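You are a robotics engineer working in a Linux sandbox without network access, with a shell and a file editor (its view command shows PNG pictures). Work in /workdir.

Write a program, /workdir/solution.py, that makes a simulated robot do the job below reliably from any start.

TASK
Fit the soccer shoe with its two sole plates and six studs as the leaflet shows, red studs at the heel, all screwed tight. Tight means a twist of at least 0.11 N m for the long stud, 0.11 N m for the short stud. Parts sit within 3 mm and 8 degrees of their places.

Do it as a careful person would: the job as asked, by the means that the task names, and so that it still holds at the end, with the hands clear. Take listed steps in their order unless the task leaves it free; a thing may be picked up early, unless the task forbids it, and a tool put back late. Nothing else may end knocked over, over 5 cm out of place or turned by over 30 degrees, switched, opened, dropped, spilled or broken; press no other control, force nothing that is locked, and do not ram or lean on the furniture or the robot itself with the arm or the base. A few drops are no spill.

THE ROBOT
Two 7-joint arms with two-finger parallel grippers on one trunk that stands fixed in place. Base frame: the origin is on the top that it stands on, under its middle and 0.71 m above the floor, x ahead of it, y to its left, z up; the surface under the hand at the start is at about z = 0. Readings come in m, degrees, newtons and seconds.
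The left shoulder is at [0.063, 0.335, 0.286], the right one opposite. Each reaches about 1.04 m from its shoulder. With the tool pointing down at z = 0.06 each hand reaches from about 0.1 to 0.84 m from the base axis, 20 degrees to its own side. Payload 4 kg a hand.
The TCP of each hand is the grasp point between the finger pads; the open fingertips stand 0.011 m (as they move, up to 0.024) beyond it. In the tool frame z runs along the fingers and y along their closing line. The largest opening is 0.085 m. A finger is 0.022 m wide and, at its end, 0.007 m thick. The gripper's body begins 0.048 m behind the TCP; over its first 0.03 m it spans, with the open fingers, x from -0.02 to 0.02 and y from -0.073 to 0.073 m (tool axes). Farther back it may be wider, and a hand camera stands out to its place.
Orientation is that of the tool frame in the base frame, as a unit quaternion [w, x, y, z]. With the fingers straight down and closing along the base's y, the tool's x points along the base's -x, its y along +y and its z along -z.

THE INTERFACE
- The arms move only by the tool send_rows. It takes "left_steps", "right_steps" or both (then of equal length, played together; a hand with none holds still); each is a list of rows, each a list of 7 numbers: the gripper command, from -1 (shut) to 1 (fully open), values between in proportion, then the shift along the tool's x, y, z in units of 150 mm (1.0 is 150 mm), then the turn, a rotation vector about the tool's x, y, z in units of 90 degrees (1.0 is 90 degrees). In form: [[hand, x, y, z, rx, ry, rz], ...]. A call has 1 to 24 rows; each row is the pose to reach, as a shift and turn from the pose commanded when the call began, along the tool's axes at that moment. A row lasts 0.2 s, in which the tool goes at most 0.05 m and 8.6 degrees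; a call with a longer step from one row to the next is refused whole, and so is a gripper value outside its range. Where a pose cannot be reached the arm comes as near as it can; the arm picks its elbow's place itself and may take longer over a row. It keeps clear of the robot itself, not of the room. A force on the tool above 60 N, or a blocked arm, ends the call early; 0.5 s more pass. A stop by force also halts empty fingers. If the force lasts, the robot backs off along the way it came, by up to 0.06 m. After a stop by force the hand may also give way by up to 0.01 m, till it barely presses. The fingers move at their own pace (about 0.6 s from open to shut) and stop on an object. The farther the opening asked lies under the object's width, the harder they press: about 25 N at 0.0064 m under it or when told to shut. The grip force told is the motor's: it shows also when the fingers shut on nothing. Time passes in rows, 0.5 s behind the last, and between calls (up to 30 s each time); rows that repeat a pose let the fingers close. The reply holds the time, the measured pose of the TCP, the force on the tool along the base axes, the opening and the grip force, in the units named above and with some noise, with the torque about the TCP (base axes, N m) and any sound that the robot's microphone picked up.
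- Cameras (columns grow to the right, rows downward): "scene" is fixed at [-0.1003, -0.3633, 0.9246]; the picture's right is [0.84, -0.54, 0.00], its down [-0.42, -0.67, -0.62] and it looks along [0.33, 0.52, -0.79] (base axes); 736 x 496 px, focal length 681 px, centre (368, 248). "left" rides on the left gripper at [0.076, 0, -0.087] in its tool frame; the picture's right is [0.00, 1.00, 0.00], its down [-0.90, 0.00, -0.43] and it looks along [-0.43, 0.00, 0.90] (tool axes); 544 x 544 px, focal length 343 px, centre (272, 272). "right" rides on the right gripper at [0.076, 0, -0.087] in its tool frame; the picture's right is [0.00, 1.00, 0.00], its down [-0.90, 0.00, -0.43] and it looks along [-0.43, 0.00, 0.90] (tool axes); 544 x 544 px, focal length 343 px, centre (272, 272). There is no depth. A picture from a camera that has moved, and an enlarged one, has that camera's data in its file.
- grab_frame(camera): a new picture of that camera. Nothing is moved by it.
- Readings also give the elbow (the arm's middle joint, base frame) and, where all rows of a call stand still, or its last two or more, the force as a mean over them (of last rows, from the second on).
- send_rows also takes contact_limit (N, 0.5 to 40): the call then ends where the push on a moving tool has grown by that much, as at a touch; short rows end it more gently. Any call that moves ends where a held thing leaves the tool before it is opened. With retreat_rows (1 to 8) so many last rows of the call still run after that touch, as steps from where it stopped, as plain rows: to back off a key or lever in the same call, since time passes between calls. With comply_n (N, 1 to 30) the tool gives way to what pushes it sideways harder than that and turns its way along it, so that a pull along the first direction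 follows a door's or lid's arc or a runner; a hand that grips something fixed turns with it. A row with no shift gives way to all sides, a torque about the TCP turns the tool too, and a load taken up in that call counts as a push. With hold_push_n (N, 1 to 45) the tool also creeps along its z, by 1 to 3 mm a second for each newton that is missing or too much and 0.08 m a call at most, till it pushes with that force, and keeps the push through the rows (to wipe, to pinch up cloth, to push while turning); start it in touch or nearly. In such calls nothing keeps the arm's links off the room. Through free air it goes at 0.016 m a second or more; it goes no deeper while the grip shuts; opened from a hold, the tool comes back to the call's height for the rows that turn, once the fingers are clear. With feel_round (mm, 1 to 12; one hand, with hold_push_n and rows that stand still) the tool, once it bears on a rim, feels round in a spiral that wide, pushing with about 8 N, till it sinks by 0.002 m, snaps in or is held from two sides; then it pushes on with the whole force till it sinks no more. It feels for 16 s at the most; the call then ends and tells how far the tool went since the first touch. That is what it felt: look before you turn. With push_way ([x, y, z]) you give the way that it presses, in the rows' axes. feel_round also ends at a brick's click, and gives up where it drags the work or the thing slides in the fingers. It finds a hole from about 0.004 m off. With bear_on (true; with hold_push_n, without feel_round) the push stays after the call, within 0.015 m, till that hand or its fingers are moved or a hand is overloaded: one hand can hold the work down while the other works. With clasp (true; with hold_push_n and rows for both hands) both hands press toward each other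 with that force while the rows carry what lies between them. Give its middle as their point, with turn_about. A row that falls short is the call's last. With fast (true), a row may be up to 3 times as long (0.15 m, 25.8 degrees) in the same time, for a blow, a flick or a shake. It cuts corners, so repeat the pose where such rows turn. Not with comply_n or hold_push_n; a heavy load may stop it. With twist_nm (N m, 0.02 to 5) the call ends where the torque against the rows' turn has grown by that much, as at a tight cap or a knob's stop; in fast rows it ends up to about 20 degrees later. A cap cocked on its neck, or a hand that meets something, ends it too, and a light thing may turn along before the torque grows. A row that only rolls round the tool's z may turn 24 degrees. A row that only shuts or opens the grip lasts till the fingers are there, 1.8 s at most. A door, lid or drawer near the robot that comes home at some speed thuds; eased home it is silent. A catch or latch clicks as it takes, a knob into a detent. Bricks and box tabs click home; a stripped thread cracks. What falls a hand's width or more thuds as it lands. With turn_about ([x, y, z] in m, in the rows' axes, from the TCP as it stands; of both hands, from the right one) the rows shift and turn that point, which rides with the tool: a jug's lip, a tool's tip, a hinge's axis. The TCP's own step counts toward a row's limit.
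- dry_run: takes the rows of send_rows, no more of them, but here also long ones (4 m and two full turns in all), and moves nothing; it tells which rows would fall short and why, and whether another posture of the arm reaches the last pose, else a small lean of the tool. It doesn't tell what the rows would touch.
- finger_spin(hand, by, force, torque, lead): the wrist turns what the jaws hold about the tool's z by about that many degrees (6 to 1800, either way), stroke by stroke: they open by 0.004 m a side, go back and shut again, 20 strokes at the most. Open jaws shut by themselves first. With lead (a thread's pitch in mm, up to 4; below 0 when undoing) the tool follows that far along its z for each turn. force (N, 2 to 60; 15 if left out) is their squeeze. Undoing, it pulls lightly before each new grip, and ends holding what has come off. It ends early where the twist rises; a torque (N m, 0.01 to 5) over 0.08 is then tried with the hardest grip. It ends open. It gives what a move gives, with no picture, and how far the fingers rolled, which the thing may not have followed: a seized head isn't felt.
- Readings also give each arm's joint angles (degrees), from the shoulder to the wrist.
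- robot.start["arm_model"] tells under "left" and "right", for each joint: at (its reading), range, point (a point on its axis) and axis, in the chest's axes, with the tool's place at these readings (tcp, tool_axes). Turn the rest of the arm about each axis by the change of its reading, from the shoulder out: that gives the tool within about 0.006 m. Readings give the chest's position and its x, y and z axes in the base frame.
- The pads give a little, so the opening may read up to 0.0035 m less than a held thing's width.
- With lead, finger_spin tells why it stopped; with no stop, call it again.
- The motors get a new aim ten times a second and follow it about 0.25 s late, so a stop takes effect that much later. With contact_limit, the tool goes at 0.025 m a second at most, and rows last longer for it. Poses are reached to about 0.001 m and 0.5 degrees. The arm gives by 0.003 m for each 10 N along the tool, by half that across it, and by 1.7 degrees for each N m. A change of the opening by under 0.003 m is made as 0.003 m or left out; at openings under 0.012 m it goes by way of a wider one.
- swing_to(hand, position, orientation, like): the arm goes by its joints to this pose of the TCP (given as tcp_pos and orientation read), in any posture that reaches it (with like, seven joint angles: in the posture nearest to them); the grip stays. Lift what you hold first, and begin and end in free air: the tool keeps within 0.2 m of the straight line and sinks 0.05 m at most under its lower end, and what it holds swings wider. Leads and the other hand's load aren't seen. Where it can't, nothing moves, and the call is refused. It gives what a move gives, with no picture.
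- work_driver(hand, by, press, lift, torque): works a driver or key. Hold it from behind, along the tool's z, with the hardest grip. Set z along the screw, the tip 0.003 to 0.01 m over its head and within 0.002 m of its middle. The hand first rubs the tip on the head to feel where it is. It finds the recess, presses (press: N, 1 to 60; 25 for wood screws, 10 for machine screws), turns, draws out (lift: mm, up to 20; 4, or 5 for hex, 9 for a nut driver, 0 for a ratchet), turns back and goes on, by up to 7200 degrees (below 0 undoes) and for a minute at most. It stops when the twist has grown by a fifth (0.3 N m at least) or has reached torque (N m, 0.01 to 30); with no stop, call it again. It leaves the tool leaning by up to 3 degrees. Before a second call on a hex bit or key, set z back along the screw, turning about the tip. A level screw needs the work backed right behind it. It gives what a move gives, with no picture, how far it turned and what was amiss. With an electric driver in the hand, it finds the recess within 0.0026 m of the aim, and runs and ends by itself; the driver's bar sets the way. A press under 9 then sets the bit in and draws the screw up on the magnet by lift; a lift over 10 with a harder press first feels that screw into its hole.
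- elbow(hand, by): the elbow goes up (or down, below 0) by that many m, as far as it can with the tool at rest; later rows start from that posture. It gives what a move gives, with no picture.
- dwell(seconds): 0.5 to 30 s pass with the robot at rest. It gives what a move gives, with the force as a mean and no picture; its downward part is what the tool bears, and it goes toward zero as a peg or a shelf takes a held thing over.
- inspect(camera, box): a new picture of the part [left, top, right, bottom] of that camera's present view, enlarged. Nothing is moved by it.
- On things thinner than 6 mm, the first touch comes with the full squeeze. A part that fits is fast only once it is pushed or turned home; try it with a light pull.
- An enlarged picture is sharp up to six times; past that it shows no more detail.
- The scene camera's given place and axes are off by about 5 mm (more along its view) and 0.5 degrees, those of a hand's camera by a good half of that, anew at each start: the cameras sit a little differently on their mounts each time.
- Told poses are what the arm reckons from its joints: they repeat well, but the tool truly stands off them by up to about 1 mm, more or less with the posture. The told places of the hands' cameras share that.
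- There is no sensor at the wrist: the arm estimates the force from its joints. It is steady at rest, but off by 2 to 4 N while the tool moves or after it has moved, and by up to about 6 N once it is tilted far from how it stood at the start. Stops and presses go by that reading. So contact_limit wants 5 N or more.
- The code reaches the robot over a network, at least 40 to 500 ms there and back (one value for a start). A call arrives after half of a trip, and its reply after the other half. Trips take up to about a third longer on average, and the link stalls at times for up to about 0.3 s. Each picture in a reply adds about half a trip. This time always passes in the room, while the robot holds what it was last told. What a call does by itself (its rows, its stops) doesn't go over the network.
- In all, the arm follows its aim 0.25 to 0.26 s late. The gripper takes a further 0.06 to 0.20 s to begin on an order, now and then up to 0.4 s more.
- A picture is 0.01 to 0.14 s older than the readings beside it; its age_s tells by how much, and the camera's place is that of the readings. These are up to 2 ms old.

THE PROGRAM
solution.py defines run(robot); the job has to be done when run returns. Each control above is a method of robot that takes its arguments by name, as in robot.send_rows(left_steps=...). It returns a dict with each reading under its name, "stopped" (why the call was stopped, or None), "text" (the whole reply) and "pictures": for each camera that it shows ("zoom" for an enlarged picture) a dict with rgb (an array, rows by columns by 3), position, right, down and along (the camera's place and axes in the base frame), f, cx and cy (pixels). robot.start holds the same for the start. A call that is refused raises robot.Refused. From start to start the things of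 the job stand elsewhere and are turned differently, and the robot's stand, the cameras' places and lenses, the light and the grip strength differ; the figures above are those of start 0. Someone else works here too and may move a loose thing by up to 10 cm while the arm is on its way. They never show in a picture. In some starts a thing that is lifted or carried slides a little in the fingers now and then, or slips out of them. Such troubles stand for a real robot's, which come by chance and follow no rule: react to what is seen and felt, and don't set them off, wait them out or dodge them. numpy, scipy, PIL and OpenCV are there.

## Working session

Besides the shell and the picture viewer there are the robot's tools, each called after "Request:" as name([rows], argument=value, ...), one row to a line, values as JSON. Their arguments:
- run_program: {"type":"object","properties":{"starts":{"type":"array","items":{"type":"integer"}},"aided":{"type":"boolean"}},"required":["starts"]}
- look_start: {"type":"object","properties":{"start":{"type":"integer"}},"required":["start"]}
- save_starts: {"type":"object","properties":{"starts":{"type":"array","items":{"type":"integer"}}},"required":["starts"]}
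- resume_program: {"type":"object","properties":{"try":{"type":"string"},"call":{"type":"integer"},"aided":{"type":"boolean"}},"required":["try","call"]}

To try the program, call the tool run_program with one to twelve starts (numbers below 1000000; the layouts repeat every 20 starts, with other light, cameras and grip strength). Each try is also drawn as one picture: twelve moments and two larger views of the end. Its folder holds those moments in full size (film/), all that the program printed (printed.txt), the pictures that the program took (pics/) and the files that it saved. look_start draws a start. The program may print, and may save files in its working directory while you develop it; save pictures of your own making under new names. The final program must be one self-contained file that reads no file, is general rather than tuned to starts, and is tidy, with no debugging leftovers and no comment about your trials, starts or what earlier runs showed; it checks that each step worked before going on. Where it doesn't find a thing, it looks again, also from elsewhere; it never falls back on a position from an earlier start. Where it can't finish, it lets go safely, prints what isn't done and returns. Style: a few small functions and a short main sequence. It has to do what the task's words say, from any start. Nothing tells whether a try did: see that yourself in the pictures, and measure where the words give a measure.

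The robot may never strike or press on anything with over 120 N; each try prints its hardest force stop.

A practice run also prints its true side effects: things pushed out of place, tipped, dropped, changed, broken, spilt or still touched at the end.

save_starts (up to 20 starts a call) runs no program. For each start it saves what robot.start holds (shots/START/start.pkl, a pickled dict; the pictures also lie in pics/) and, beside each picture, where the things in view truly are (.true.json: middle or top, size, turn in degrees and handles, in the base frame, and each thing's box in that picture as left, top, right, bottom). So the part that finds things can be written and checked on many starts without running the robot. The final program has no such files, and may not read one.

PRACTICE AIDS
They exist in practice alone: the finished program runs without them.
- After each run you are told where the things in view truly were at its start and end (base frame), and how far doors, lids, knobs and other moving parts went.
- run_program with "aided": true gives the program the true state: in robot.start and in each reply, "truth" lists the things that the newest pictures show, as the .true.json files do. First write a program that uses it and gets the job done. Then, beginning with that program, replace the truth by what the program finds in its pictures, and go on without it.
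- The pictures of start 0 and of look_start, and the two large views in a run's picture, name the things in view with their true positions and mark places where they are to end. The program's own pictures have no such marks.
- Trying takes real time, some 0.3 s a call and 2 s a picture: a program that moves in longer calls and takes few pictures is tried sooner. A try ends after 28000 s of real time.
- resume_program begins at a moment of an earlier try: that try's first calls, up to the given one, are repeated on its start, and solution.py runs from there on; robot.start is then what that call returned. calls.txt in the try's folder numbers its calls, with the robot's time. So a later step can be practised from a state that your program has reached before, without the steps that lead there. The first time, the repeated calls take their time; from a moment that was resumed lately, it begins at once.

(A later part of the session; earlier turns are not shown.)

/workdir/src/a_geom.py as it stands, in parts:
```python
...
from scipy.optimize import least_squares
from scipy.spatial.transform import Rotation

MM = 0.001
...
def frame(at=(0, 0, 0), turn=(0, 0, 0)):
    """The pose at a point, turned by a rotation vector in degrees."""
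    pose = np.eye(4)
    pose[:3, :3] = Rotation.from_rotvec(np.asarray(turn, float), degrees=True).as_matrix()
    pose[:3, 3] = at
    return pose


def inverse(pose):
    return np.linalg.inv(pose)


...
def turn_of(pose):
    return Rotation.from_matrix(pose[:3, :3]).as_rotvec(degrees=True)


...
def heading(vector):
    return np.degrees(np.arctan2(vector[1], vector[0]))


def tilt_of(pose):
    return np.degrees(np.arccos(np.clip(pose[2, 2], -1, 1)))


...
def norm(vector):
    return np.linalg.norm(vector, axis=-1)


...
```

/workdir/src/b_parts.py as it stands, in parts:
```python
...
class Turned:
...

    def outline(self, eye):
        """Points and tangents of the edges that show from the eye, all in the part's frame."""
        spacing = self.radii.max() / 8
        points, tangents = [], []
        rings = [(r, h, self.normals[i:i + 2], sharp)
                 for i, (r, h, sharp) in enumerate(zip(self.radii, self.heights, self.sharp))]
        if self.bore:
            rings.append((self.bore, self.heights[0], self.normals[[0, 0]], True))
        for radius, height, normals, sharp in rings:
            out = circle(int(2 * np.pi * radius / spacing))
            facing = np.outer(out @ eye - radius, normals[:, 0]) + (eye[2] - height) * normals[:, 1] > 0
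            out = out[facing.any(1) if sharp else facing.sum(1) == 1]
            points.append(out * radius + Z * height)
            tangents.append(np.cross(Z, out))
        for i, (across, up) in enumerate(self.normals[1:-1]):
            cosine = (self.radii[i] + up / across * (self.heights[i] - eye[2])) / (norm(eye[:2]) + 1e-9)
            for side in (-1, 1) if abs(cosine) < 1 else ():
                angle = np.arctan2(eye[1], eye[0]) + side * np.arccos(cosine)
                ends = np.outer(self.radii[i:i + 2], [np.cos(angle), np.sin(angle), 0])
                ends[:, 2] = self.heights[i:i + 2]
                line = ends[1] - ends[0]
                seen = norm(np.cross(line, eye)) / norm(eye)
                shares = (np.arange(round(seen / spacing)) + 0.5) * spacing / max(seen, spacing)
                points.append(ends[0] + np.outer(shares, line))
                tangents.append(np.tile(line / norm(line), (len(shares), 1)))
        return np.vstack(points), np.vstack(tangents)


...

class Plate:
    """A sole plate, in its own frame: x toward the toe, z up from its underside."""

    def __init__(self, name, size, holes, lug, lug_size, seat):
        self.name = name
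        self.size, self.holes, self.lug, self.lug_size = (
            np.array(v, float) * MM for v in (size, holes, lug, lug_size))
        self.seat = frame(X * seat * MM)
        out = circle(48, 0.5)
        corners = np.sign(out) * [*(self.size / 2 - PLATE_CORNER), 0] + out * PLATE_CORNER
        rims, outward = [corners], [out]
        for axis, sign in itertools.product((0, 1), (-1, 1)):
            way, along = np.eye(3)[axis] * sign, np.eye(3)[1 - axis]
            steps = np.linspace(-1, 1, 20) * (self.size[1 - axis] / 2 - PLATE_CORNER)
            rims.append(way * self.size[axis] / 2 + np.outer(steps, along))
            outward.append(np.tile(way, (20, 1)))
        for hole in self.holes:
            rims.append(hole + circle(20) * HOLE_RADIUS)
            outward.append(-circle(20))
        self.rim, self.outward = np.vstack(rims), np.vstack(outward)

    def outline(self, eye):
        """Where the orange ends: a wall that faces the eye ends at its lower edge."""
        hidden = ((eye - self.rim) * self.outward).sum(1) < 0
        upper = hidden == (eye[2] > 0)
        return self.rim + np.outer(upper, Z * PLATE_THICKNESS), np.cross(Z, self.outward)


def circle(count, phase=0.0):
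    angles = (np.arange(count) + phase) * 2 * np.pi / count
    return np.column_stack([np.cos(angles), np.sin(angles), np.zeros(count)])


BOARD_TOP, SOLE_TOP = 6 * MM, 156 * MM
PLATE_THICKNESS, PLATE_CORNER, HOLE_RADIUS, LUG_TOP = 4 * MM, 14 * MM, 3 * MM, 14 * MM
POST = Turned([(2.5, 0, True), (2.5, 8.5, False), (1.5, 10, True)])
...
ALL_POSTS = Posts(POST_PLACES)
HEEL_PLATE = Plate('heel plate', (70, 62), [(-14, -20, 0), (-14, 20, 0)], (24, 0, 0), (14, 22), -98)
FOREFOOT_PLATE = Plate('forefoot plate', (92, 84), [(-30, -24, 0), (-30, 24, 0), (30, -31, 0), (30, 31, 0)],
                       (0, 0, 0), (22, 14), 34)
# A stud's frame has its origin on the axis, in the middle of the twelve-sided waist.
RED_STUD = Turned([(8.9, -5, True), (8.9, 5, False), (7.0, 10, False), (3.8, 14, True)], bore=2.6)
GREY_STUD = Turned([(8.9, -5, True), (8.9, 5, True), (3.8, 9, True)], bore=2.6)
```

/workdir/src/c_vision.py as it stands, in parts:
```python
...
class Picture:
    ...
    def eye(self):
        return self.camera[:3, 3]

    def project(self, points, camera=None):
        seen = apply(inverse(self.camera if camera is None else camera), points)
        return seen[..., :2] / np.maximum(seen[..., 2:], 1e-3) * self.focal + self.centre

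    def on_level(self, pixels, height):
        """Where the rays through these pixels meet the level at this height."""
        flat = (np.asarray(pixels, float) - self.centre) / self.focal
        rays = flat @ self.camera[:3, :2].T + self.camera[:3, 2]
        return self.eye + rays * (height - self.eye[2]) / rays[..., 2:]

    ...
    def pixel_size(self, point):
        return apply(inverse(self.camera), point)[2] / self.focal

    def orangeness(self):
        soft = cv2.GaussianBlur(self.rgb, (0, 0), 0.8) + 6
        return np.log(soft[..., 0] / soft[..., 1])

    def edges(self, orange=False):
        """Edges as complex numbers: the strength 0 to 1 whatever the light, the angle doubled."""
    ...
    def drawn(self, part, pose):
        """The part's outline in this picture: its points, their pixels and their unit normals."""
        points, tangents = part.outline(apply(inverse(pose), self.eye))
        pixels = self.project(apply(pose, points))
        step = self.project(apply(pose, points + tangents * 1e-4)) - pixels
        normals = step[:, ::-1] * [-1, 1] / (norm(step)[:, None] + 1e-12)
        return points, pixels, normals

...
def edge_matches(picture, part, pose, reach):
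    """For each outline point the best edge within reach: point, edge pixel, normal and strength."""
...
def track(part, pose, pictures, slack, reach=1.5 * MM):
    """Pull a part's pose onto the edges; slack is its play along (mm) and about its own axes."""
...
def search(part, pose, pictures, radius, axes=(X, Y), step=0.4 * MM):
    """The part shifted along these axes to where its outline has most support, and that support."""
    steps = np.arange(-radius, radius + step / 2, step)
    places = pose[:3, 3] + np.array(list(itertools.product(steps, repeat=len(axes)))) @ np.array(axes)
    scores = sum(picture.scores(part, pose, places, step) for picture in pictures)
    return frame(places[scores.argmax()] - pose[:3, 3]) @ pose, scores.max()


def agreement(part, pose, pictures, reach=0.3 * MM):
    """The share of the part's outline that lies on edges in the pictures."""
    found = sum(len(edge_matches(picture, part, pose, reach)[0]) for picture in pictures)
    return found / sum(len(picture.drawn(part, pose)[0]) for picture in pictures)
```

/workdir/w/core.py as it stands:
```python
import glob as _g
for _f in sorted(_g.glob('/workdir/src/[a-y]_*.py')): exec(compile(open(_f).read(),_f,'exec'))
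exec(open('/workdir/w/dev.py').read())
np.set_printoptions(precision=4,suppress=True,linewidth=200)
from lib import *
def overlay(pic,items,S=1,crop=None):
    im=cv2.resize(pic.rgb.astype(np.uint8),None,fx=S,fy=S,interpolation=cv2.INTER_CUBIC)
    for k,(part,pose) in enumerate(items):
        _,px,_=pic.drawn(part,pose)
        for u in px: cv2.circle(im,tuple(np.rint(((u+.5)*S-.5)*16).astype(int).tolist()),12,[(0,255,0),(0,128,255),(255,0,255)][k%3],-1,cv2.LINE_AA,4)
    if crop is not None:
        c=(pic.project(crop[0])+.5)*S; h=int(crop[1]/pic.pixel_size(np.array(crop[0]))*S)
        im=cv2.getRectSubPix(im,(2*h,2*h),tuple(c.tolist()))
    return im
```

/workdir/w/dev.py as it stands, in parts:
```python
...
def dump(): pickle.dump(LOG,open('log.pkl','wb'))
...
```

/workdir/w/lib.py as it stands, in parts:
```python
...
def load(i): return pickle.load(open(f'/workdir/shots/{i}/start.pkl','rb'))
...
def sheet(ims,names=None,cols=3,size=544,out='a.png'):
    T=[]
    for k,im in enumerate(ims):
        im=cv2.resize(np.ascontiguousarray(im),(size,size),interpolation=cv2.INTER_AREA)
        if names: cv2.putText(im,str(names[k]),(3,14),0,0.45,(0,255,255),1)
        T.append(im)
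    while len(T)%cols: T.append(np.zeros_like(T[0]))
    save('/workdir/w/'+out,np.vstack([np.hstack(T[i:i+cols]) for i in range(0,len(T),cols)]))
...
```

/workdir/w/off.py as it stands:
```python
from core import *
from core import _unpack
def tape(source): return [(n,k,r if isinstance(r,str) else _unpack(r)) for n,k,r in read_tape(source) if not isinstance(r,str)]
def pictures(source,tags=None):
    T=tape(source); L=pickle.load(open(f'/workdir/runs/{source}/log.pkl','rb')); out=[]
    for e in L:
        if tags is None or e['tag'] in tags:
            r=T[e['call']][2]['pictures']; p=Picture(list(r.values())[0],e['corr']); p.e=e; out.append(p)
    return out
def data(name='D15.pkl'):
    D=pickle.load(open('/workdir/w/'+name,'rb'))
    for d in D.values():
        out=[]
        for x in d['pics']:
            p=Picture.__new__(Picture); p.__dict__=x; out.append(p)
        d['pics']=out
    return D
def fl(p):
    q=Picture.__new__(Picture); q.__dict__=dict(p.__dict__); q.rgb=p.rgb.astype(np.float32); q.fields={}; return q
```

View /workdir/w/a.png

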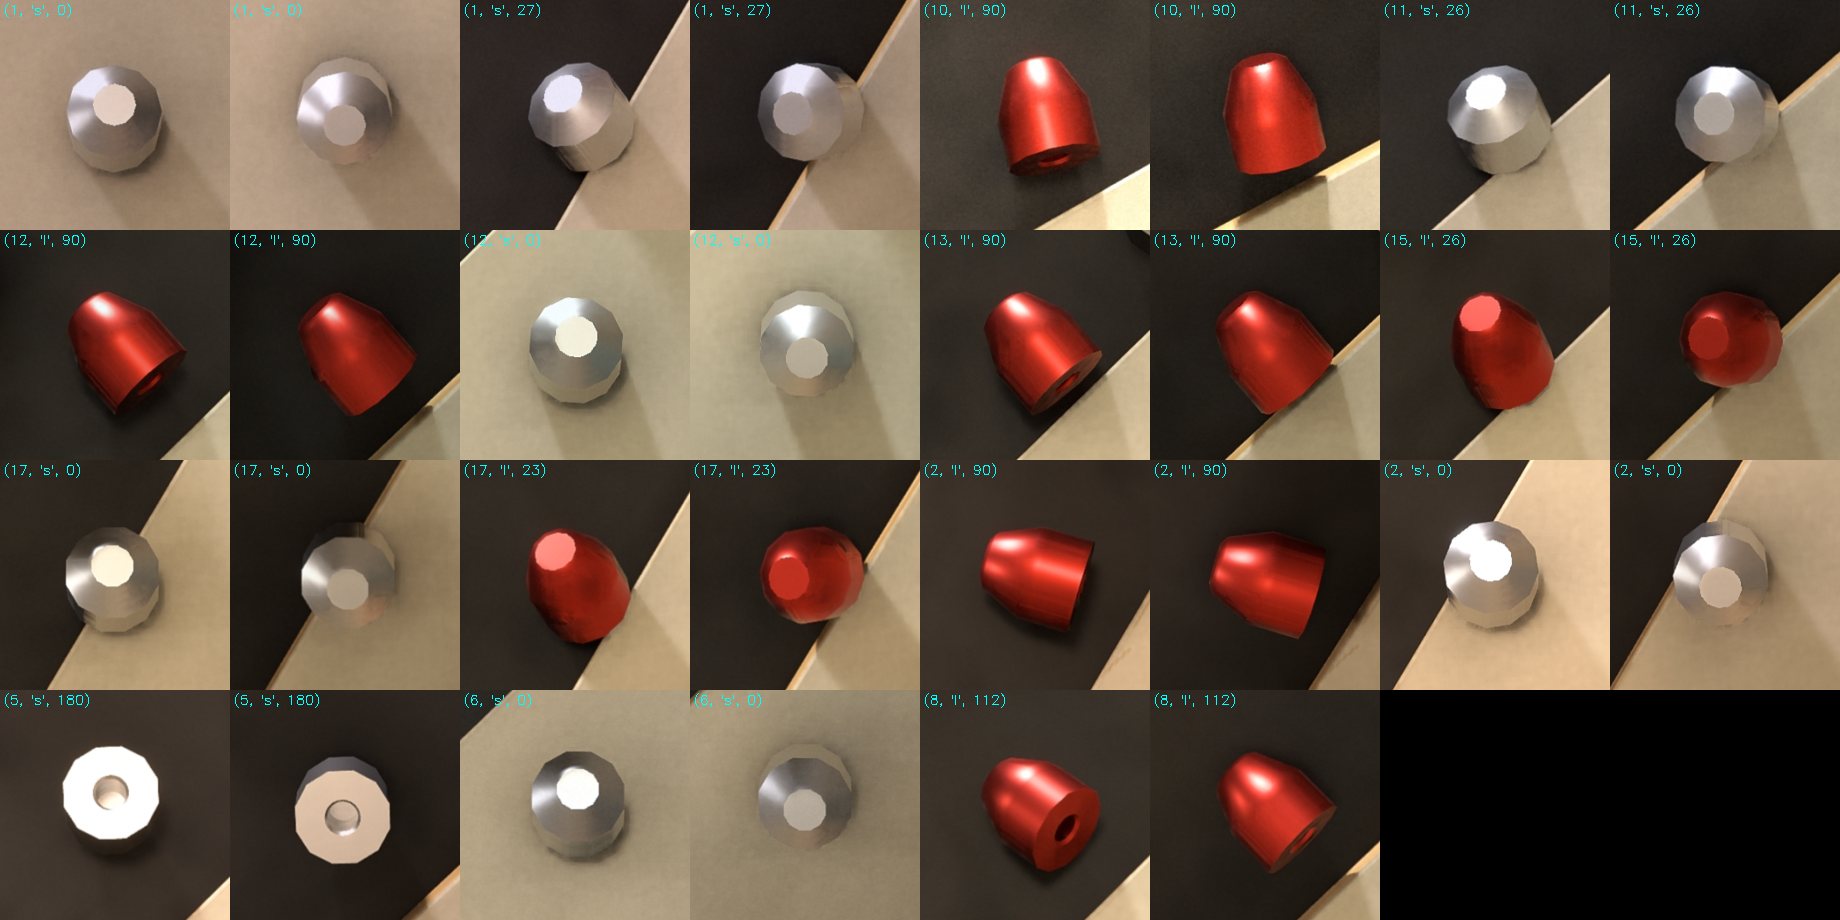

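```bash
cd /workdir && python - <<'E'
s=open('src/b_parts.py').read()
s=s.replace("bore=2.6","bore=3.2")
s=s.replace('''    def outline(self, eye):
        """Points and tangents of the edges''','''    def depth(self, tilt):
        """How far the part reaches below its origin when its axis is tilted by this much."""
        return (self.radii * np.sin(np.radians(tilt)) - self.heights * np.cos(np.radians(tilt))).max()

    def outline(self, eye):
        """Points and tangents of the edges''',1)
open('src/b_parts.py','w').write(s)
E
cat > src/c_xstud.py <<'E'


def find_stud(stud, pictures, near):
    """How the stud near this point stands or lies, from two views, and how well that fits them."""
    steps = np.arange(-16, 16.1, 0.5) * MM
    spots = np.array(list(itertools.product(near[0] + steps, near[1] + steps, np.linspace(0, BOARD_TOP, 3))))
    guesses = []
    for tilt in (0, 24, 48, 70, 90, 112, 140, 160, 180):
        places = spots + Z * stud.depth(tilt)
        for way in circle(int(20 * np.sin(np.radians(tilt))) + 1):
            pose = frame(places.mean(0), way * tilt)
            scores = sum(picture.scores(stud, pose, places, 0.6 * MM) for picture in pictures)
            guesses.append((scores.max(), frame(places[scores.argmax()], way * tilt)))
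    guesses.sort(key=lambda guess: -guess[0])
    poses = [track(stud, pose, pictures, (2, 2, 2, 12, 12, 0.01)) for _, pose in guesses[:8]]
    pose = max(poses, key=lambda pose: evidence(stud, pose, pictures))
    return pose, agreement(stud, pose, pictures), sorted([(round(evidence(stud, p, pictures)), round(tilt_of(p))) for p in poses])[::-1]


def evidence(part, pose, pictures):
    """The outline's points that lie on edges, less a little for those that don't."""
    return sum(edge_matches(picture, part, pose, 0.3 * MM)[3].sum() - 0.2 * len(picture.drawn(part, pose)[0])
               for picture in pictures)
E
cat > w/t8.py <<'E'
from off import *
import time,sys
D=data(); I=[];N=[];R={}
for s,d in D.items():
    if int(sys.argv[1])!=list(D).index(s)%2: continue
    for k in range(7):
        P=[fl(p) for p in d['pics'] if p.e['tag']=='stud' and p.e['k']==k]
        if len(P)<2: continue
        t=P[0].e['t']; part=RED_STUD if t['name'][0]=='l' else GREY_STUD
        t0=time.time(); pose,a,ev=find_stud(part,P,P[0].e['at']); R[s,k]=pose
        other=[e for e in ev if abs(e[1]-tilt_of(pose))>15]
        print(s,t['name'][0],t['tilt'],'tilt %.0f agr %.2f'%(tilt_of(pose),a),'dxy',((pose[:2,3]-t['centre'][:2])/MM).round(1),'foot %.1f/%.0f'%((pose[2,3]-part.depth(tilt_of(pose)))/MM,t['foot_top_z'][0]/MM),ev[0][0],other[:1],'%.1fs'%(time.time()-t0))
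pickle.dump(R,open(f'R{sys.argv[1]}.pkl','wb'))
E
cd w; export OMP_NUM_THREADS=1; (python t8.py 0 > o0.txt &  python t8.py 1 > o1.txt; wait); cat o0.txt o1.txt
```

```text
1 s 0 tilt 0 agr 0.92 dxy [ 0.1 -0.1] foot 5.5/6 81 [(68, 179)] 2.1s
1 l 0 tilt 1 agr 0.97 dxy [-0. -0.] foot -1.2/0 67 [(29, 30)] 2.0s
1 s 0 tilt 0 agr 0.95 dxy [ 0.  -0.1] foot 5.4/6 85 [(67, 180)] 2.0s
1 s 27 tilt 27 agr 0.91 dxy [1.1 0.7] foot -0.3/-1 82 [(59, 152)] 2.1s
1 s 0 tilt 1 agr 0.89 dxy [-0.  -0.1] foot 5.2/6 65 [(43, 179)] 1.7s
11 s 0 tilt 0 agr 0.91 dxy [ 0.1 -0.3] foot 5.8/6 73 [(56, 180)] 2.0s
11 l 0 tilt 1 agr 0.91 dxy [-0.5 -0. ] foot 5.7/6 53 [(30, 29)] 2.0s
11 s 26 tilt 26 agr 0.91 dxy [1.  0.1] foot 0.2/-2 83 [(61, 153)] 2.2s
11 s 0 tilt 0 agr 0.92 dxy [ 0.  -0.2] foot 6.1/6 84 [(67, 180)] 2.1s
11 l 0 tilt 0 agr 0.95 dxy [-0.2 -0.3] foot 5.2/6 58 [(34, 20)] 2.0s
11 s 0 tilt 1 agr 0.94 dxy [-0.4 -0.4] foot 5.5/6 88 [(69, 180)] 1.7s
13 s 0 tilt 0 agr 0.94 dxy [ 0.  -0.2] foot 6.1/6 84 [(68, 180)] 2.1s
13 l 90 tilt 89 agr 0.95 dxy [ 4.6 -0.4] foot -1.3/-3 77 [(13, 114)] 2.1s
13 s 0 tilt 0 agr 0.95 dxy [-0.2 -0.1] foot -0.7/0 89 [(45, 176)] 2.1s
13 s 0 tilt 1 agr 0.76 dxy [-0.1 -0.1] foot 6.2/6 54 [(44, 176)] 2.1s
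13 l 0 tilt 0 agr 0.97 dxy [-0.1 -0.2] foot 5.1/6 59 [(34, 16)] 2.0s
13 s 0 tilt 1 agr 0.90 dxy [-0.3 -0. ] foot 5.8/6 69 [(47, 180)] 1.8s
17 s 0 tilt 1 agr 0.76 dxy [ 1.2 -0.1] foot 6.1/6 48 [(43, 178)] 1.5s
17 l 0 tilt 3 agr 0.86 dxy [ 0.6 -0.4] foot 4.7/6 45 [(38, 172)] 1.9s
17 s 0 tilt 1 agr 0.71 dxy [ 0.9 -0.2] foot 6.2/6 43 [(34, 179)] 2.1s
17 s 0 tilt 1 agr 0.79 dxy [ 0.  -0.3] foot 5.6/6 55 [(43, 177)] 2.0s
17 l 23 tilt 24 agr 0.93 dxy [ 1.9 -0.7] foot -0.8/-1 60 [(18, 149)] 1.9s
17 s 0 tilt 0 agr 0.92 dxy [ 0.4 -0.1] foot 5.7/6 83 [(69, 179)] 2.0s
5 s 0 tilt 1 agr 0.92 dxy [-0.4  0.4] foot 0.5/0 82 [(65, 179)] 2.0s
5 l 0 tilt 1 agr 0.97 dxy [-0.2  0.1] foot -0.4/0 62 [(19, 178)] 2.0s
5 s 0 tilt 1 agr 0.92 dxy [-0.7 -0. ] foot 6.2/6 81 [(64, 180)] 2.2s
5 s 180 tilt 179 agr 0.93 dxy [-0.1 -0.5] foot 0.9/0 86 [(72, 0)] 2.1s
5 l 0 tilt 0 agr 0.95 dxy [-0.6 -0. ] foot 5.1/6 54 [(35, 176)] 2.0s
5 s 0 tilt 1 agr 0.93 dxy [-0.5  0.1] foot 6.3/6 81 [(60, 179)] 2.0s
7 s 0 tilt 0 agr 0.93 dxy [0.4 0.4] foot -1.2/0 89 [(45, 180)] 1.7s
7 s 0 tilt 1 agr 0.88 dxy [-1.   0.7] foot -1.5/0 77 [(41, 180)] 2.1s
7 l 0 tilt 1 agr 0.95 dxy [-0.9  0.1] foot -1.2/0 61 [(11, 108)] 1.9s
7 s 0 tilt 1 agr 0.92 dxy [-0.4  0.4] foot 5.1/6 80 [(64, 180)] 1.8s
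7 s 0 tilt 1 agr 0.93 dxy [-0.8  0.5] foot 6.1/6 69 [(43, 178)] 1.5s
10 s 0 tilt 0 agr 0.68 dxy [-0.3  0.8] foot -1.8/0 44 [(37, 174)] 2.2s
10 l 0 tilt 0 agr 0.92 dxy [0.2 0.9] foot -1.1/0 55 [(29, 31)] 2.0s
10 s 0 tilt 0 agr 0.87 dxy [-0.1  1.2] foot 4.7/6 65 [(48, 177)] 2.0s
10 s 0 tilt 0 agr 0.92 dxy [-0.   0.7] foot 5.4/6 72 [(55, 177)] 2.1s
10 l 90 tilt 89 agr 0.91 dxy [4.3 0.2] foot -2.4/-3 66 [(21, 141)] 2.0s
10 s 0 tilt 1 agr 0.58 dxy [0.1 1.5] foot -1.9/0 33 [(28, 166)] 1.7s
12 s 0 tilt 0 agr 0.91 dxy [ 0.4 -0.5] foot 5.2/6 70 [(55, 180)] 2.1s
12 l 90 tilt 90 agr 0.95 dxy [ 5.3 -0.1] foot -0.6/-3 75 [(35, 74)] 2.3s
12 s 0 tilt 0 agr 0.94 dxy [ 0.6 -0.2] foot 5.7/6 85 [(66, 180)] 2.2s
12 s 0 tilt 0 agr 0.99 dxy [ 0.4 -0.1] foot 0.2/0 98 [(82, 180)] 2.1s
12 s 0 tilt 0 agr 0.96 dxy [0.7 0.5] foot 6.3/6 85 [(68, 179)] 2.0s
15 l 0 tilt 1 agr 0.97 dxy [-0.6  0.7] foot 3.2/6 55 [(36, 177)] 1.5s
15 s 0 tilt 0 agr 0.95 dxy [-0.2  0.8] foot 4.8/6 80 [(63, 180)] 2.1s
15 s 0 tilt 0 agr 0.95 dxy [-0.   0.7] foot 3.7/6 80 [(61, 179)] 2.0s
15 l 26 tilt 25 agr 0.98 dxy [1.5 0.5] foot -1.3/-1 69 [(22, 107)] 2.1s
15 s 0 tilt 1 agr 0.86 dxy [-0.6  0.9] foot 4.1/6 67 [(54, 178)] 1.8s
2 l 90 tilt 87 agr 0.90 dxy [4.1 0.5] foot 0.5/-3 73 [(19, 108)] 2.0s
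2 s 0 tilt 1 agr 0.95 dxy [-0.6 -0.4] foot 7.4/6 80 [(62, 179)] 1.9s
2 s 0 tilt 1 agr 0.91 dxy [-0.6 -0.3] foot 7.3/6 79 [(61, 180)] 1.9s
2 s 0 tilt 0 agr 0.97 dxy [-0.6 -0.3] foot 7.4/6 84 [(66, 180)] 2.0s
2 l 0 tilt 0 agr 1.00 dxy [-0.8 -0.4] foot 0.5/0 69 [(19, 108)] 2.0s
2 s 0 tilt 0 agr 0.96 dxy [-0.6 -0.3] foot 6.1/6 89 [(69, 180)] 1.7s
6 s 0 tilt 0 agr 0.93 dxy [-0.6  0.6] foot 5.9/6 78 [(61, 180)] 2.1s
6 l 0 tilt 2 agr 0.90 dxy [-0.9  0.9] foot -0.9/0 49 [(20, 149)] 2.0s
6 s 0 tilt 1 agr 0.88 dxy [-0.3  0.8] foot 5.3/6 64 [(50, 178)] 2.2s
6 s 0 tilt 0 agr 0.94 dxy [-0.4  0.5] foot 5.6/6 83 [(66, 180)] 2.0s
6 l 0 tilt 0 agr 0.96 dxy [-0.4  0.6] foot 5.6/6 59 [(35, 178)] 2.0s
6 s 0 tilt 0 agr 0.95 dxy [-0.5  0.7] foot 5.8/6 85 [(68, 180)] 2.1s
8 s 0 tilt 0 agr 0.72 dxy [ 1.  -1.1] foot 0.3/6 44 [(35, 180)] 1.8s
8 s 0 tilt 0 agr 0.68 dxy [ 1.3 -0.9] foot -1.2/6 37 [(29, 180)] 2.2s
8 l 112 tilt 112 agr 0.79 dxy [ 4.3 -0.6] foot 1.3/-7 59 [(37, 94)] 2.1s
8 s 0 tilt 1 agr 0.72 dxy [ 0.8 -0.7] foot -0.5/6 42 [(35, 174)] 2.0s
8 l 0 tilt 5 agr 0.86 dxy [0.1 0.5] foot 2.2/6 43 [(33, 172)] 2.1s
8 s 0 tilt 2 agr 0.86 dxy [-0.5  0.9] foot 5.6/6 64 [(52, 177)] 2.0s
```

```bash
cd /workdir/w && cat > t9.py <<'E'
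from off import *
D=data(); R={**pickle.load(open('R0.pkl','rb')),**pickle.load(open('R1.pkl','rb'))}
I=[];N=[]
for s in (8,10,17,15):
    T=tape(f'015_start{s}')
    for k in range(6):
        P=[fl(p) for p in D[s]['pics'] if p.e['tag']=='stud' and p.e['k']==k]
        if len(P)<2: continue
        t=P[0].e['t']
        if t['tilt']>3: continue
        part=RED_STUD if t['name'][0]=='l' else GREY_STUD
        true=frame((*t['centre'][:2],t['foot_top_z'][0]+0.005))
        out=[]
        for p in P:
            q=track(part,search(part,true,[p],6*MM)[0],[p],(2,2,.01,.01,.01,.01))
            c=p.e['call']; out.append((T[c-1][0],T[c][2]['pictures']['zoom'].get('age_s'),((q-true)[:2,3]/MM).round(1),round(agreement(part,q,[p]),2),(inverse(p.e['pose'])@p.told)[:3,3].round(4)*1000))
            if s in(8,10) and k in (0,1,5): I.append(overlay(p,[(part,R[s,k])],2,(true[:3,3],0.02))); N.append((s,k))
        print(s,k,P[0].e['side'],*out[0],'|',*out[1])
    print({p.e['side']:(p.e['corr'][:3,3].round(4)*1000,turn_of(p.e['corr']).round(2)) for p in D[s]['pics']}, D[s]['pics'][0].e['shoe'][:3,3])
sheet(I,N,6,300)
E
python t9.py
```

```text
8 0 right send_rows 0.039 [-0.9 -0.1] 0.97 [ 76.1   0.3 -86.7] | swing_to 0.026 [0.6 0.6] 0.98 [ 76.4  -0.2 -86.9]
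8 1 right send_rows 0.042 [-0.9 -0.1] 0.92 [ 76.4   0.  -86.8] | swing_to 0.046 [0.3 0.8] 0.94 [ 76.4   0.2 -86.8]
8 3 right send_rows 0.036 [-0.9  0.1] 0.93 [ 76.1   0.1 -86.7] | swing_to 0.017 [-0.1  1. ] 0.92 [ 76.4   0.1 -86.7]
8 4 right send_rows 0.02 [-0.7  0.1] 0.97 [ 76.1  -0.  -86.7] | swing_to 0.041 [0.  1.1] 0.86 [ 76.5   0.3 -86.6]
8 5 right send_rows 0.038 [-1.   0.6] 0.94 [ 76.4   0.2 -86.5] | swing_to 0.019 [-0.4  1. ] 0.95 [ 76.5   0.1 -86.8]
{'right': (array([-2.8, -3.1,  3.9]), array([-0.16, -0.06, -0.02]))} [0.3423 0.0005 0.1554]
10 0 right send_rows 0.099 [0.6 0.9] 0.85 [ 76.4  -0.  -86.7] | swing_to 0.08 [-0.7  1.1] 0.92 [ 76.3  -0.1 -86.9]
10 1 right send_rows 0.08 [0.7 1. ] 0.97 [ 76.4   0.  -86.7] | swing_to 0.071 [-0.1  1. ] 0.96 [ 76.3  -0.2 -86.8]
10 2 right send_rows 0.082 [0.3 1. ] 0.85 [ 76.4  -0.  -86.6] | swing_to 0.093 [-0.5  1.3] 0.88 [ 76.4   0.2 -86.5]
10 3 right send_rows 0.076 [0.3 0.8] 0.95 [ 76.4   0.3 -86.5] | swing_to 0.078 [-0.3  0.7] 0.94 [ 76.3   0.1 -86.8]
10 5 right send_rows 0.081 [1.7 0.9] 0.83 [ 76.    0.1 -86.7] | swing_to 0.075 [0.1 1.6] 0.94 [ 76.3  -0.  -86.6]
{'right': (array([-4.1, -1.7,  0. ]), array([-0.06,  0.05, -0.02]))} [0.3446 0.1011 0.1557]
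17 0 right send_rows 0.026 [ 1.2 -0. ] 0.97 [ 76.7   0.1 -86.5] | swing_to 0.051 [ 1.1 -1.1] 0.93 [ 76.3   0.1 -86.4]
17 1 right send_rows 0.044 [-0.1 -0.3] 1.0 [ 76.    0.1 -86.2] | swing_to 0.04 [ 0.7 -0.2] 0.96 [ 76.6  -0.2 -86.5]
17 2 right send_rows 0.031 [-0.1 -0.6] 0.9 [ 76.4  -0.2 -86.8] | swing_to 0.023 [ 1.  -0.3] 0.9 [ 76.1   0.1 -86.6]
17 3 right send_rows 0.028 [-0.  -0.4] 0.92 [ 76.2   0.1 -86.7] | swing_to 0.03 [ 0.6 -0.1] 0.86 [ 76.3   0.1 -86.7]
17 5 right send_rows 0.037 [ 0.4 -0.2] 0.91 [ 76.3   0.5 -86.3] | swing_to 0.027 [ 0.5 -0. ] 0.93 [ 76.5  -0.4 -87.4]
{'right': (array([ 0.1, -2.2,  0.7]), array([ 0.18, -0.03, -0.  ]))} [ 0.3424 -0.0005  0.1551]
15 1 right send_rows 0.097 [-1.3  0.3] 0.96 [ 76.4   0.1 -86.8] | swing_to 0.091 [0.3 0.9] 0.97 [ 76.5  -0.1 -86.5]
15 2 right send_rows 0.11 [0.1 0.6] 0.96 [ 76.1  -0.1 -86.2] | swing_to 0.108 [-0.5  1. ] 0.92 [ 76.1  -0.2 -86.7]
15 3 right send_rows 0.106 [0.5 0.2] 0.95 [ 75.8  -0.1 -86.4] | swing_to 0.116 [-0.5  1.1] 0.96 [ 76.2   0.2 -86.7]
15 5 right send_rows 0.1 [0.1 0.6] 0.95 [ 76.4  -0.  -86.7] | swing_to 0.097 [-0.8  1.3] 0.98 [ 76.5  -0.1 -87.1]
{'right': (array([ 0.6, -1.5,  3.6]), array([-0.06,  0.23,  0.15]))} [0.2917 0.0012 0.1543]
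```

View /workdir/w/a.png

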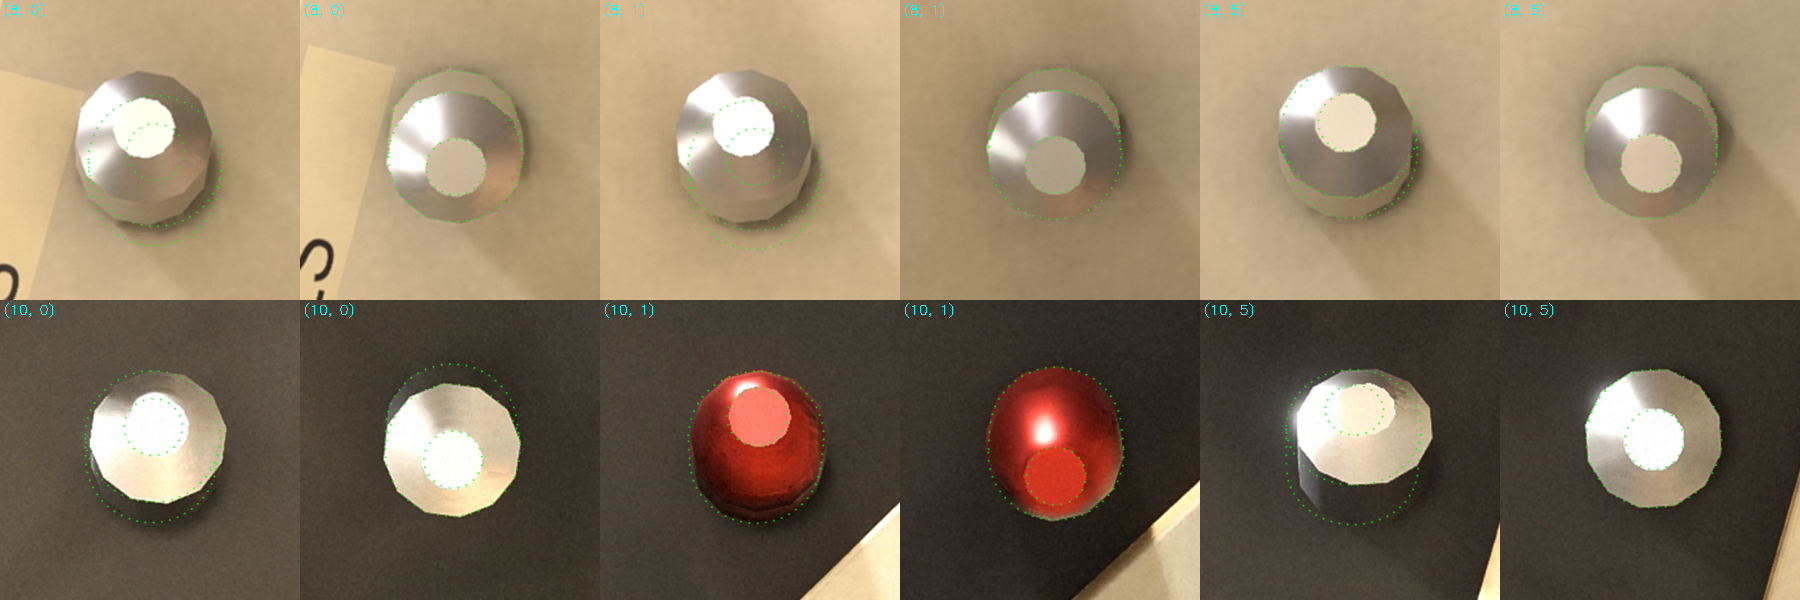

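```bash
cd /workdir/w && cat > t7.py <<'E'
from off import *
D=data(); I=[];N=[]
for s,sel in ((7,range(8)),(11,range(4,12)),(12,range(8))):
    P=[p for p in D[s]['pics'] if p.e['tag']=='tile']
    for k in sel: I.append(P[k].rgb); N.append((s,k,P[k].e['side'],round(P[k].pixel_size(P[k].e['at'])*1000,2)))
sheet(I,N,6,320)
E
python t7.py
```

```text
(no output)
```

View /workdir/w/a.png

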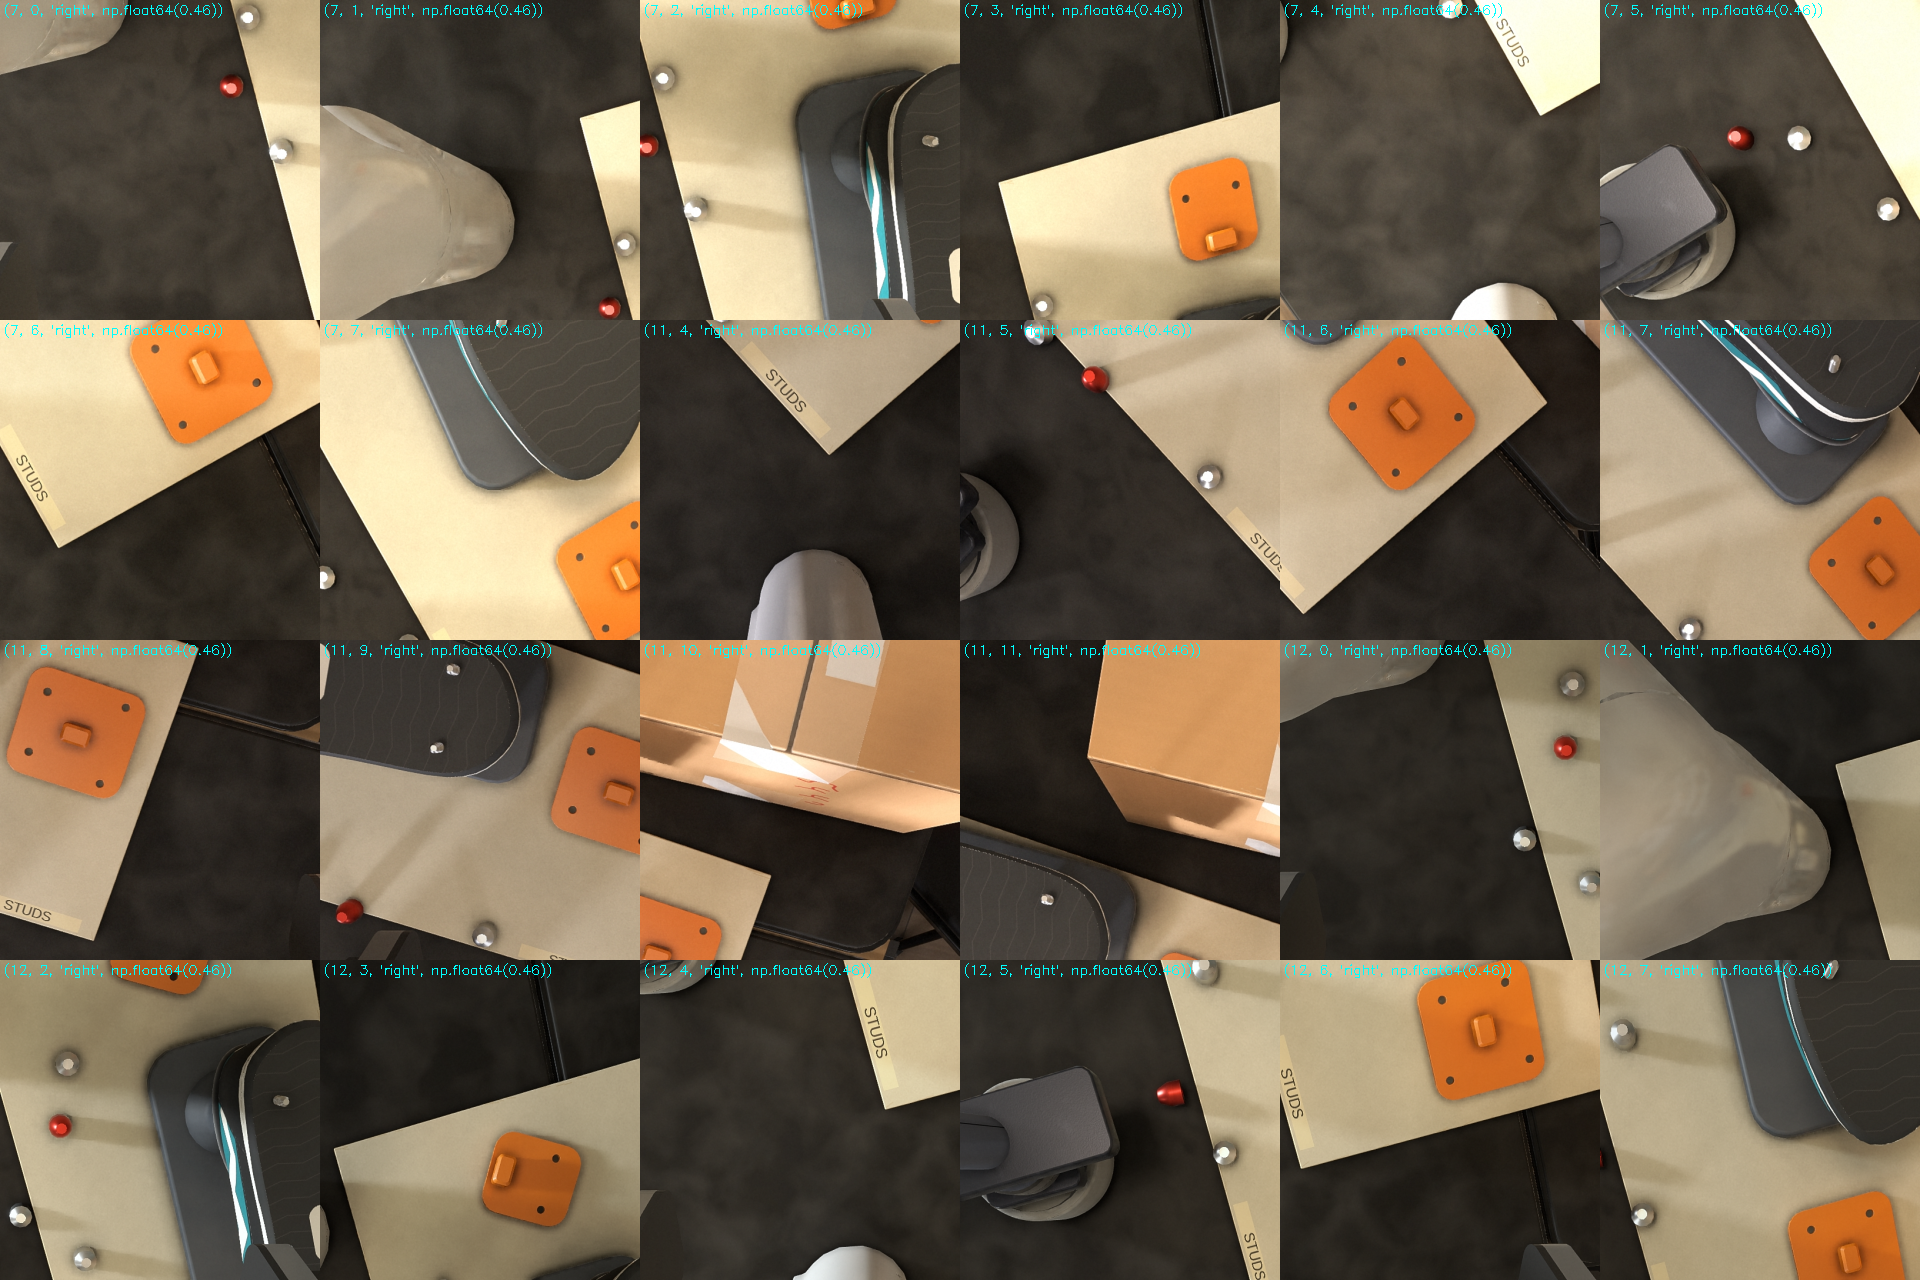

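```bash
cd /workdir && python - <<'E'
s=open('src/b_parts.py').read()
a=s.index("class Plate:"); b=s.index("def circle(")
s=s[:a]+'''class Slab:
    """A flat part with round corners and holes, in its own frame: z up from its underside."""

    def __init__(self, size, thickness, corner, holes=()):
        self.size, self.thickness, corner = np.array(size) * MM, thickness, corner * MM
        out = circle(48, 0.5)
        rims, outward = [np.sign(out) * [*(self.size / 2 - corner), 0] + out * corner], [out]
        for axis, sign in itertools.product((0, 1), (-1, 1)):
            way, along = np.eye(3)[axis] * sign, np.eye(3)[1 - axis]
            steps = np.linspace(-1, 1, 20 + size[1 - axis] // 20) * (self.size[1 - axis] / 2 - corner)
            rims.append(way * self.size[axis] / 2 + np.outer(steps, along))
            outward.append(np.tile(way, (len(steps), 1)))
        for hole in holes:
            rims.append(np.array([*hole, 0]) * MM + circle(20) * HOLE_RADIUS)
            outward.append(-circle(20))
        self.rim, self.outward = np.vstack(rims), np.vstack(outward)

    def outline(self, eye):
        """Where the slab's colour ends: a wall that faces the eye ends at its lower edge."""
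        hidden = ((eye - self.rim) * self.outward).sum(1) < 0
        upper = hidden == (eye[2] > 0)
        return self.rim + np.outer(upper, Z * self.thickness), np.cross(Z, self.outward)


class Plate(Slab):
    """An orange sole plate with a lug to hold it by; its x points toward the toe."""

    def __init__(self, name, size, holes, lug, lug_size, seat):
        super().__init__(size, PLATE_THICKNESS, 14, holes)
        self.name, self.lug, self.lug_size = name, X * lug * MM, np.array(lug_size) * MM
        self.seat = frame(X * seat * MM)


'''+s[b:]
s=s.replace("PLATE_THICKNESS, PLATE_CORNER, HOLE_RADIUS, LUG_TOP = 4 * MM, 14 * MM, 3 * MM, 14 * MM","PLATE_THICKNESS, HOLE_RADIUS = 4 * MM, 3 * MM\nBOARD = Slab((560, 250), BOARD_TOP, 0)")
a=s.index("HEEL_PLATE ="); b=s.index("# A stud's frame")
s=s[:a]+'''HEEL_PLATE = Plate('heel plate', (70, 62), [(-14, -20), (-14, 20)], 24, (14, 22), -98)
FOREFOOT_PLATE = Plate('forefoot plate', (92, 84), [(-30, -24), (-30, 24), (30, -31), (30, 31)], 0, (22, 14), 34)
'''+s[b:]
s=s.replace("""        out = circle(48, 0.5)
        rims, outward = [np.sign""","""        out = circle(48 if corner else 0, 0.5)
        rims, outward = [np.sign""")
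open('src/b_parts.py','w').write(s)
E
cat > src/c_xstud.py <<'E'


def find_board(pictures, shoe):
    """The pose of the work board, which lies under the shoe and along it."""
    guesses = [search(BOARD, frame(shoe[:3, 3] * [1, 1, 0] - X * 0.04, Z * (heading(shoe[:3, 0]) + turn)),
                      pictures, 0.06, step=2 * MM) for turn in np.arange(-12, 12.1, 1.5)]
    pose = max(guesses, key=lambda guess: guess[1])[0]
    for reach in (8 * MM, 3 * MM):
        pose = track(BOARD, pose, pictures, (8, 8, 0.01, 0.001, 0.001, 1), reach)
    return pose


def round_things(picture, level):
    """Places at this level where edges run all round a middle, as at a stud, with their strengths."""
    middle = picture.on_level((np.array(picture.rgb.shape[1::-1]) - 1) / 2, level)
    radius = STUD_WIDTH / 2 / picture.pixel_size(middle)
    down, across = np.mgrid[-int(1.3 * radius):int(1.3 * radius) + 1, -int(1.3 * radius):int(1.3 * radius) + 1]
    out = (across + 1j * down + 1e-6) / radius
    band = np.exp(-((np.abs(out) - 0.95) / 0.3) ** 4) / radius / 2 / np.pi
    field = picture.edges()

    def gather(kernel):
        return fftconvolve(field, kernel[::-1, ::-1], 'same')

    facing = np.abs(out) ** 2 / out ** 2
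    halves = [gather(band * facing * (1 + np.cos(np.angle(out) - angle))).real for angle in np.arange(8) * np.pi / 4]
    strength = cv2.GaussianBlur(np.min(halves, 0) - 0.5 * np.abs(gather(band)), (0, 0), 1.5)
    rows, columns = np.nonzero((strength == maximum_filter(strength, int(2 * radius))) & (strength > 0.15))
    return zip(picture.on_level(np.column_stack([columns, rows]), level), strength[rows, columns])


def redness(picture, point):
    pixels = picture.project(point + np.vstack([circle(12) * 2 * MM, circle(24) * 5 * MM]))
    return np.median(map_coordinates(picture.orangeness(), pixels.T[::-1], order=1))
E
sed -i 's/^from scipy.spatial/from scipy.signal import fftconvolve\nfrom scipy.spatial/' src/a_geom.py
echo 'STUD_WIDTH = 17.6 * MM' >> src/b_parts.py
cat > w/t8.py <<'E'
from off import *
import time,sys
D=data(); I=[];N=[]
for s,d in D.items():
    P=[fl(p) for p in d['pics'] if p.e['tag']=='tile'][:8]; shoe=P[0].e['shoe']; S=np.array([t['centre'] for t in d['studs']])
    t0=time.time(); board=find_board(P,shoe); t1=time.time()-t0
    C=[(st,at,p) for p in P for at,st in round_things(p,0.012) if np.abs(at-p.e['at']).max()<0.105]
    tr=[max([(round(st,2),round(redness(p,at),2),round(norm(at[:2]-c[:2])*1000)) for st,at,p in C if norm(at[:2]-c[:2])<0.008]+[(0,)]) for c in S]
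    fa=sorted([c for c in C if norm(S[:,:2]-c[1][:2]).min()>0.008],key=lambda c:-c[0])[:3]
    print(s,(board[:2,3]*1000).round(1),round(heading(board[:3,0]),1),'%.1f'%t1,[(t['name'][0],t['tilt'],*x) for t,x in zip(d['studs'],tr)],[round(c[0],2) for c in fa])
    for c in fa[:2]: I.append(overlay(c[2],[],2,(c[1],0.03))); N.append((s,round(c[0],2)))
sheet(I,N,8,200)
E
cd w; python t8.py | sed 's/np.float..//g;s/[(]\([-0-9.]*\)[)]/\1/g'
```

```text
1 [302.  100.5] -90.0 1.0 [('l', 90, 0.45, 1.33, 6), ('l', 0, 2.29, 1.2, 1), ('s', 0, 1.43, 0.1, 1), ('s', 27, 1.61, 0.1, 2), ('s', 0, 1.33, 0.13, 1), ('s', 0, 1.47, 0.04, 0)] [0.71, 0.64, 0.63]
10 [304.1 101.5] -90.3 0.9 [('l', 90, 0.4, 1.16, 3), ('l', 0, 1.9, 1.29, 4), ('s', 0, 1.93, 0.02, 2), ('s', 0, 1.3, 0.01, 2), ('s', 0, 1.63, 0.01, 2), ('s', 0, 2.17, 0.02, 0)] [0.9, 0.84, 0.7]
11 [295.5  24.5] 86.9 1.0 [('l', 0, 2.68, 1.16, 1), ('l', 0, 1.42, 1.25, 3), ('s', 0, 1.36, 0.01, 2), ('s', 0, 1.33, 0.07, 2), ('s', 26, 1.71, 0.05, 1), ('s', 0, 1.67, 0.02, 2)] [1.19, 0.73, 0.66]
12 [251.9 101.1] -89.9 0.9 [('l', 0, 3.36, 1.25, 2), ('l', 90, 0.64, 1.26, 0), ('s', 0, 1.5, 0.08, 1), ('s', 0, 2.19, 0.04, 2), ('s', 0, 1.41, 0.03, 2), ('s', 0, 1.66, 0.01, 2)] [1.74, 1.49, 1.05]
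13 [301.6 150.4] -89.9 1.0 [('l', 0, 3.6, 1.3, 1), ('l', 90, 0.54, 1.26, 1), ('s', 0, 1.45, 0.03, 2), ('s', 0, 0.89, 0.08, 4), ('s', 0, 1.96, 0.0, 0), ('s', 0, 1.09, 0.01, 1)] [0.83, 0.81, 0.77]
15 [251.2   0.7] -89.9 1.1 [('l', 26, 1.31, 1.38, 2), ('l', 0, 3.57, 1.31, 1), ('s', 0, 1.7, 0.1, 3), ('s', 0, 1.16, 0.09, 4), ('s', 0, 1.79, 0.07, 0), ('s', 0, 1.88, 0.01, 1)] [0.99, 0.71, 0.7]
17 [303.   -0.9] -90.0 1.0 [('l', 23, 1.77, 1.39, 1), ('l', 0, 3.39, 1.31, 2), ('s', 0, 1.43, 0.11, 0), ('s', 0, 1.31, 0.1, 1), ('s', 0, 1.89, 0.08, 3), ('s', 0, 1.9, 0.04, 3)] [1.39, 0.86, 0.85]
2 [301.3  -0.3] -90.1 1.0 [('l', 0, 2.59, 1.2, 2), ('l', 90, 0.55, 1.32, 1), ('s', 0, 1.08, 0.08, 2), ('s', 0, 0.96, 0.09, 5), ('s', 0, 1.32, 0.05, 1), ('s', 0, 1.97, 0.07, 2)] [1.41, 0.85, 0.77]
5 [301.2   0.4] -90.1 1.0 [('l', 0, 3.24, 1.3, 1), ('l', 0, 2.3, 1.3, 1), ('s', 0, 1.12, 0.05, 3), ('s', 180, 2.28, 0.0, 0), ('s', 0, 1.12, 0.1, 1), ('s', 0, 2.11, 0.05, 1)] [1.43, 0.97, 0.91]
6 [251.5 -48.8] -90.0 0.8 [('l', 0, 3.37, 1.2, 2), ('l', 0, 2.04, 1.13, 2), ('s', 0, 1.17, 0.03, 3), ('s', 0, 1.21, 0.05, 3), ('s', 0, 1.93, 0.05, 1), ('s', 0, 1.21, 0.0, 2)] [0.93, 0.8, 0.64]
7 [301.5 101.3] -89.9 1.0 [('l', 0, 2.59, 0.6, 2), ('s', 0, 1.74, 0.03, 1), ('s', 0, 1.29, 0.01, 3), ('s', 0, 2.22, 0.0, 1), ('s', 0, 2.1, 0.01, 1), ('l', 0, 2.23, 1.0, 1)] [0.76, 0.75, 0.68]
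8 [302.4   1.9] -89.8 1.1 [('l', 0, 3.07, 1.3, 2), ('l', 112, 1.75, 1.09, 4), ('s', 0, 1.23, 0.06, 4), ('s', 0, 1.39, 0.09, 3), ('s', 0, 1.79, 0.04, 2), ('s', 0, 0.78, 0.1, 4)] [1.35, 0.89, 0.89]
```

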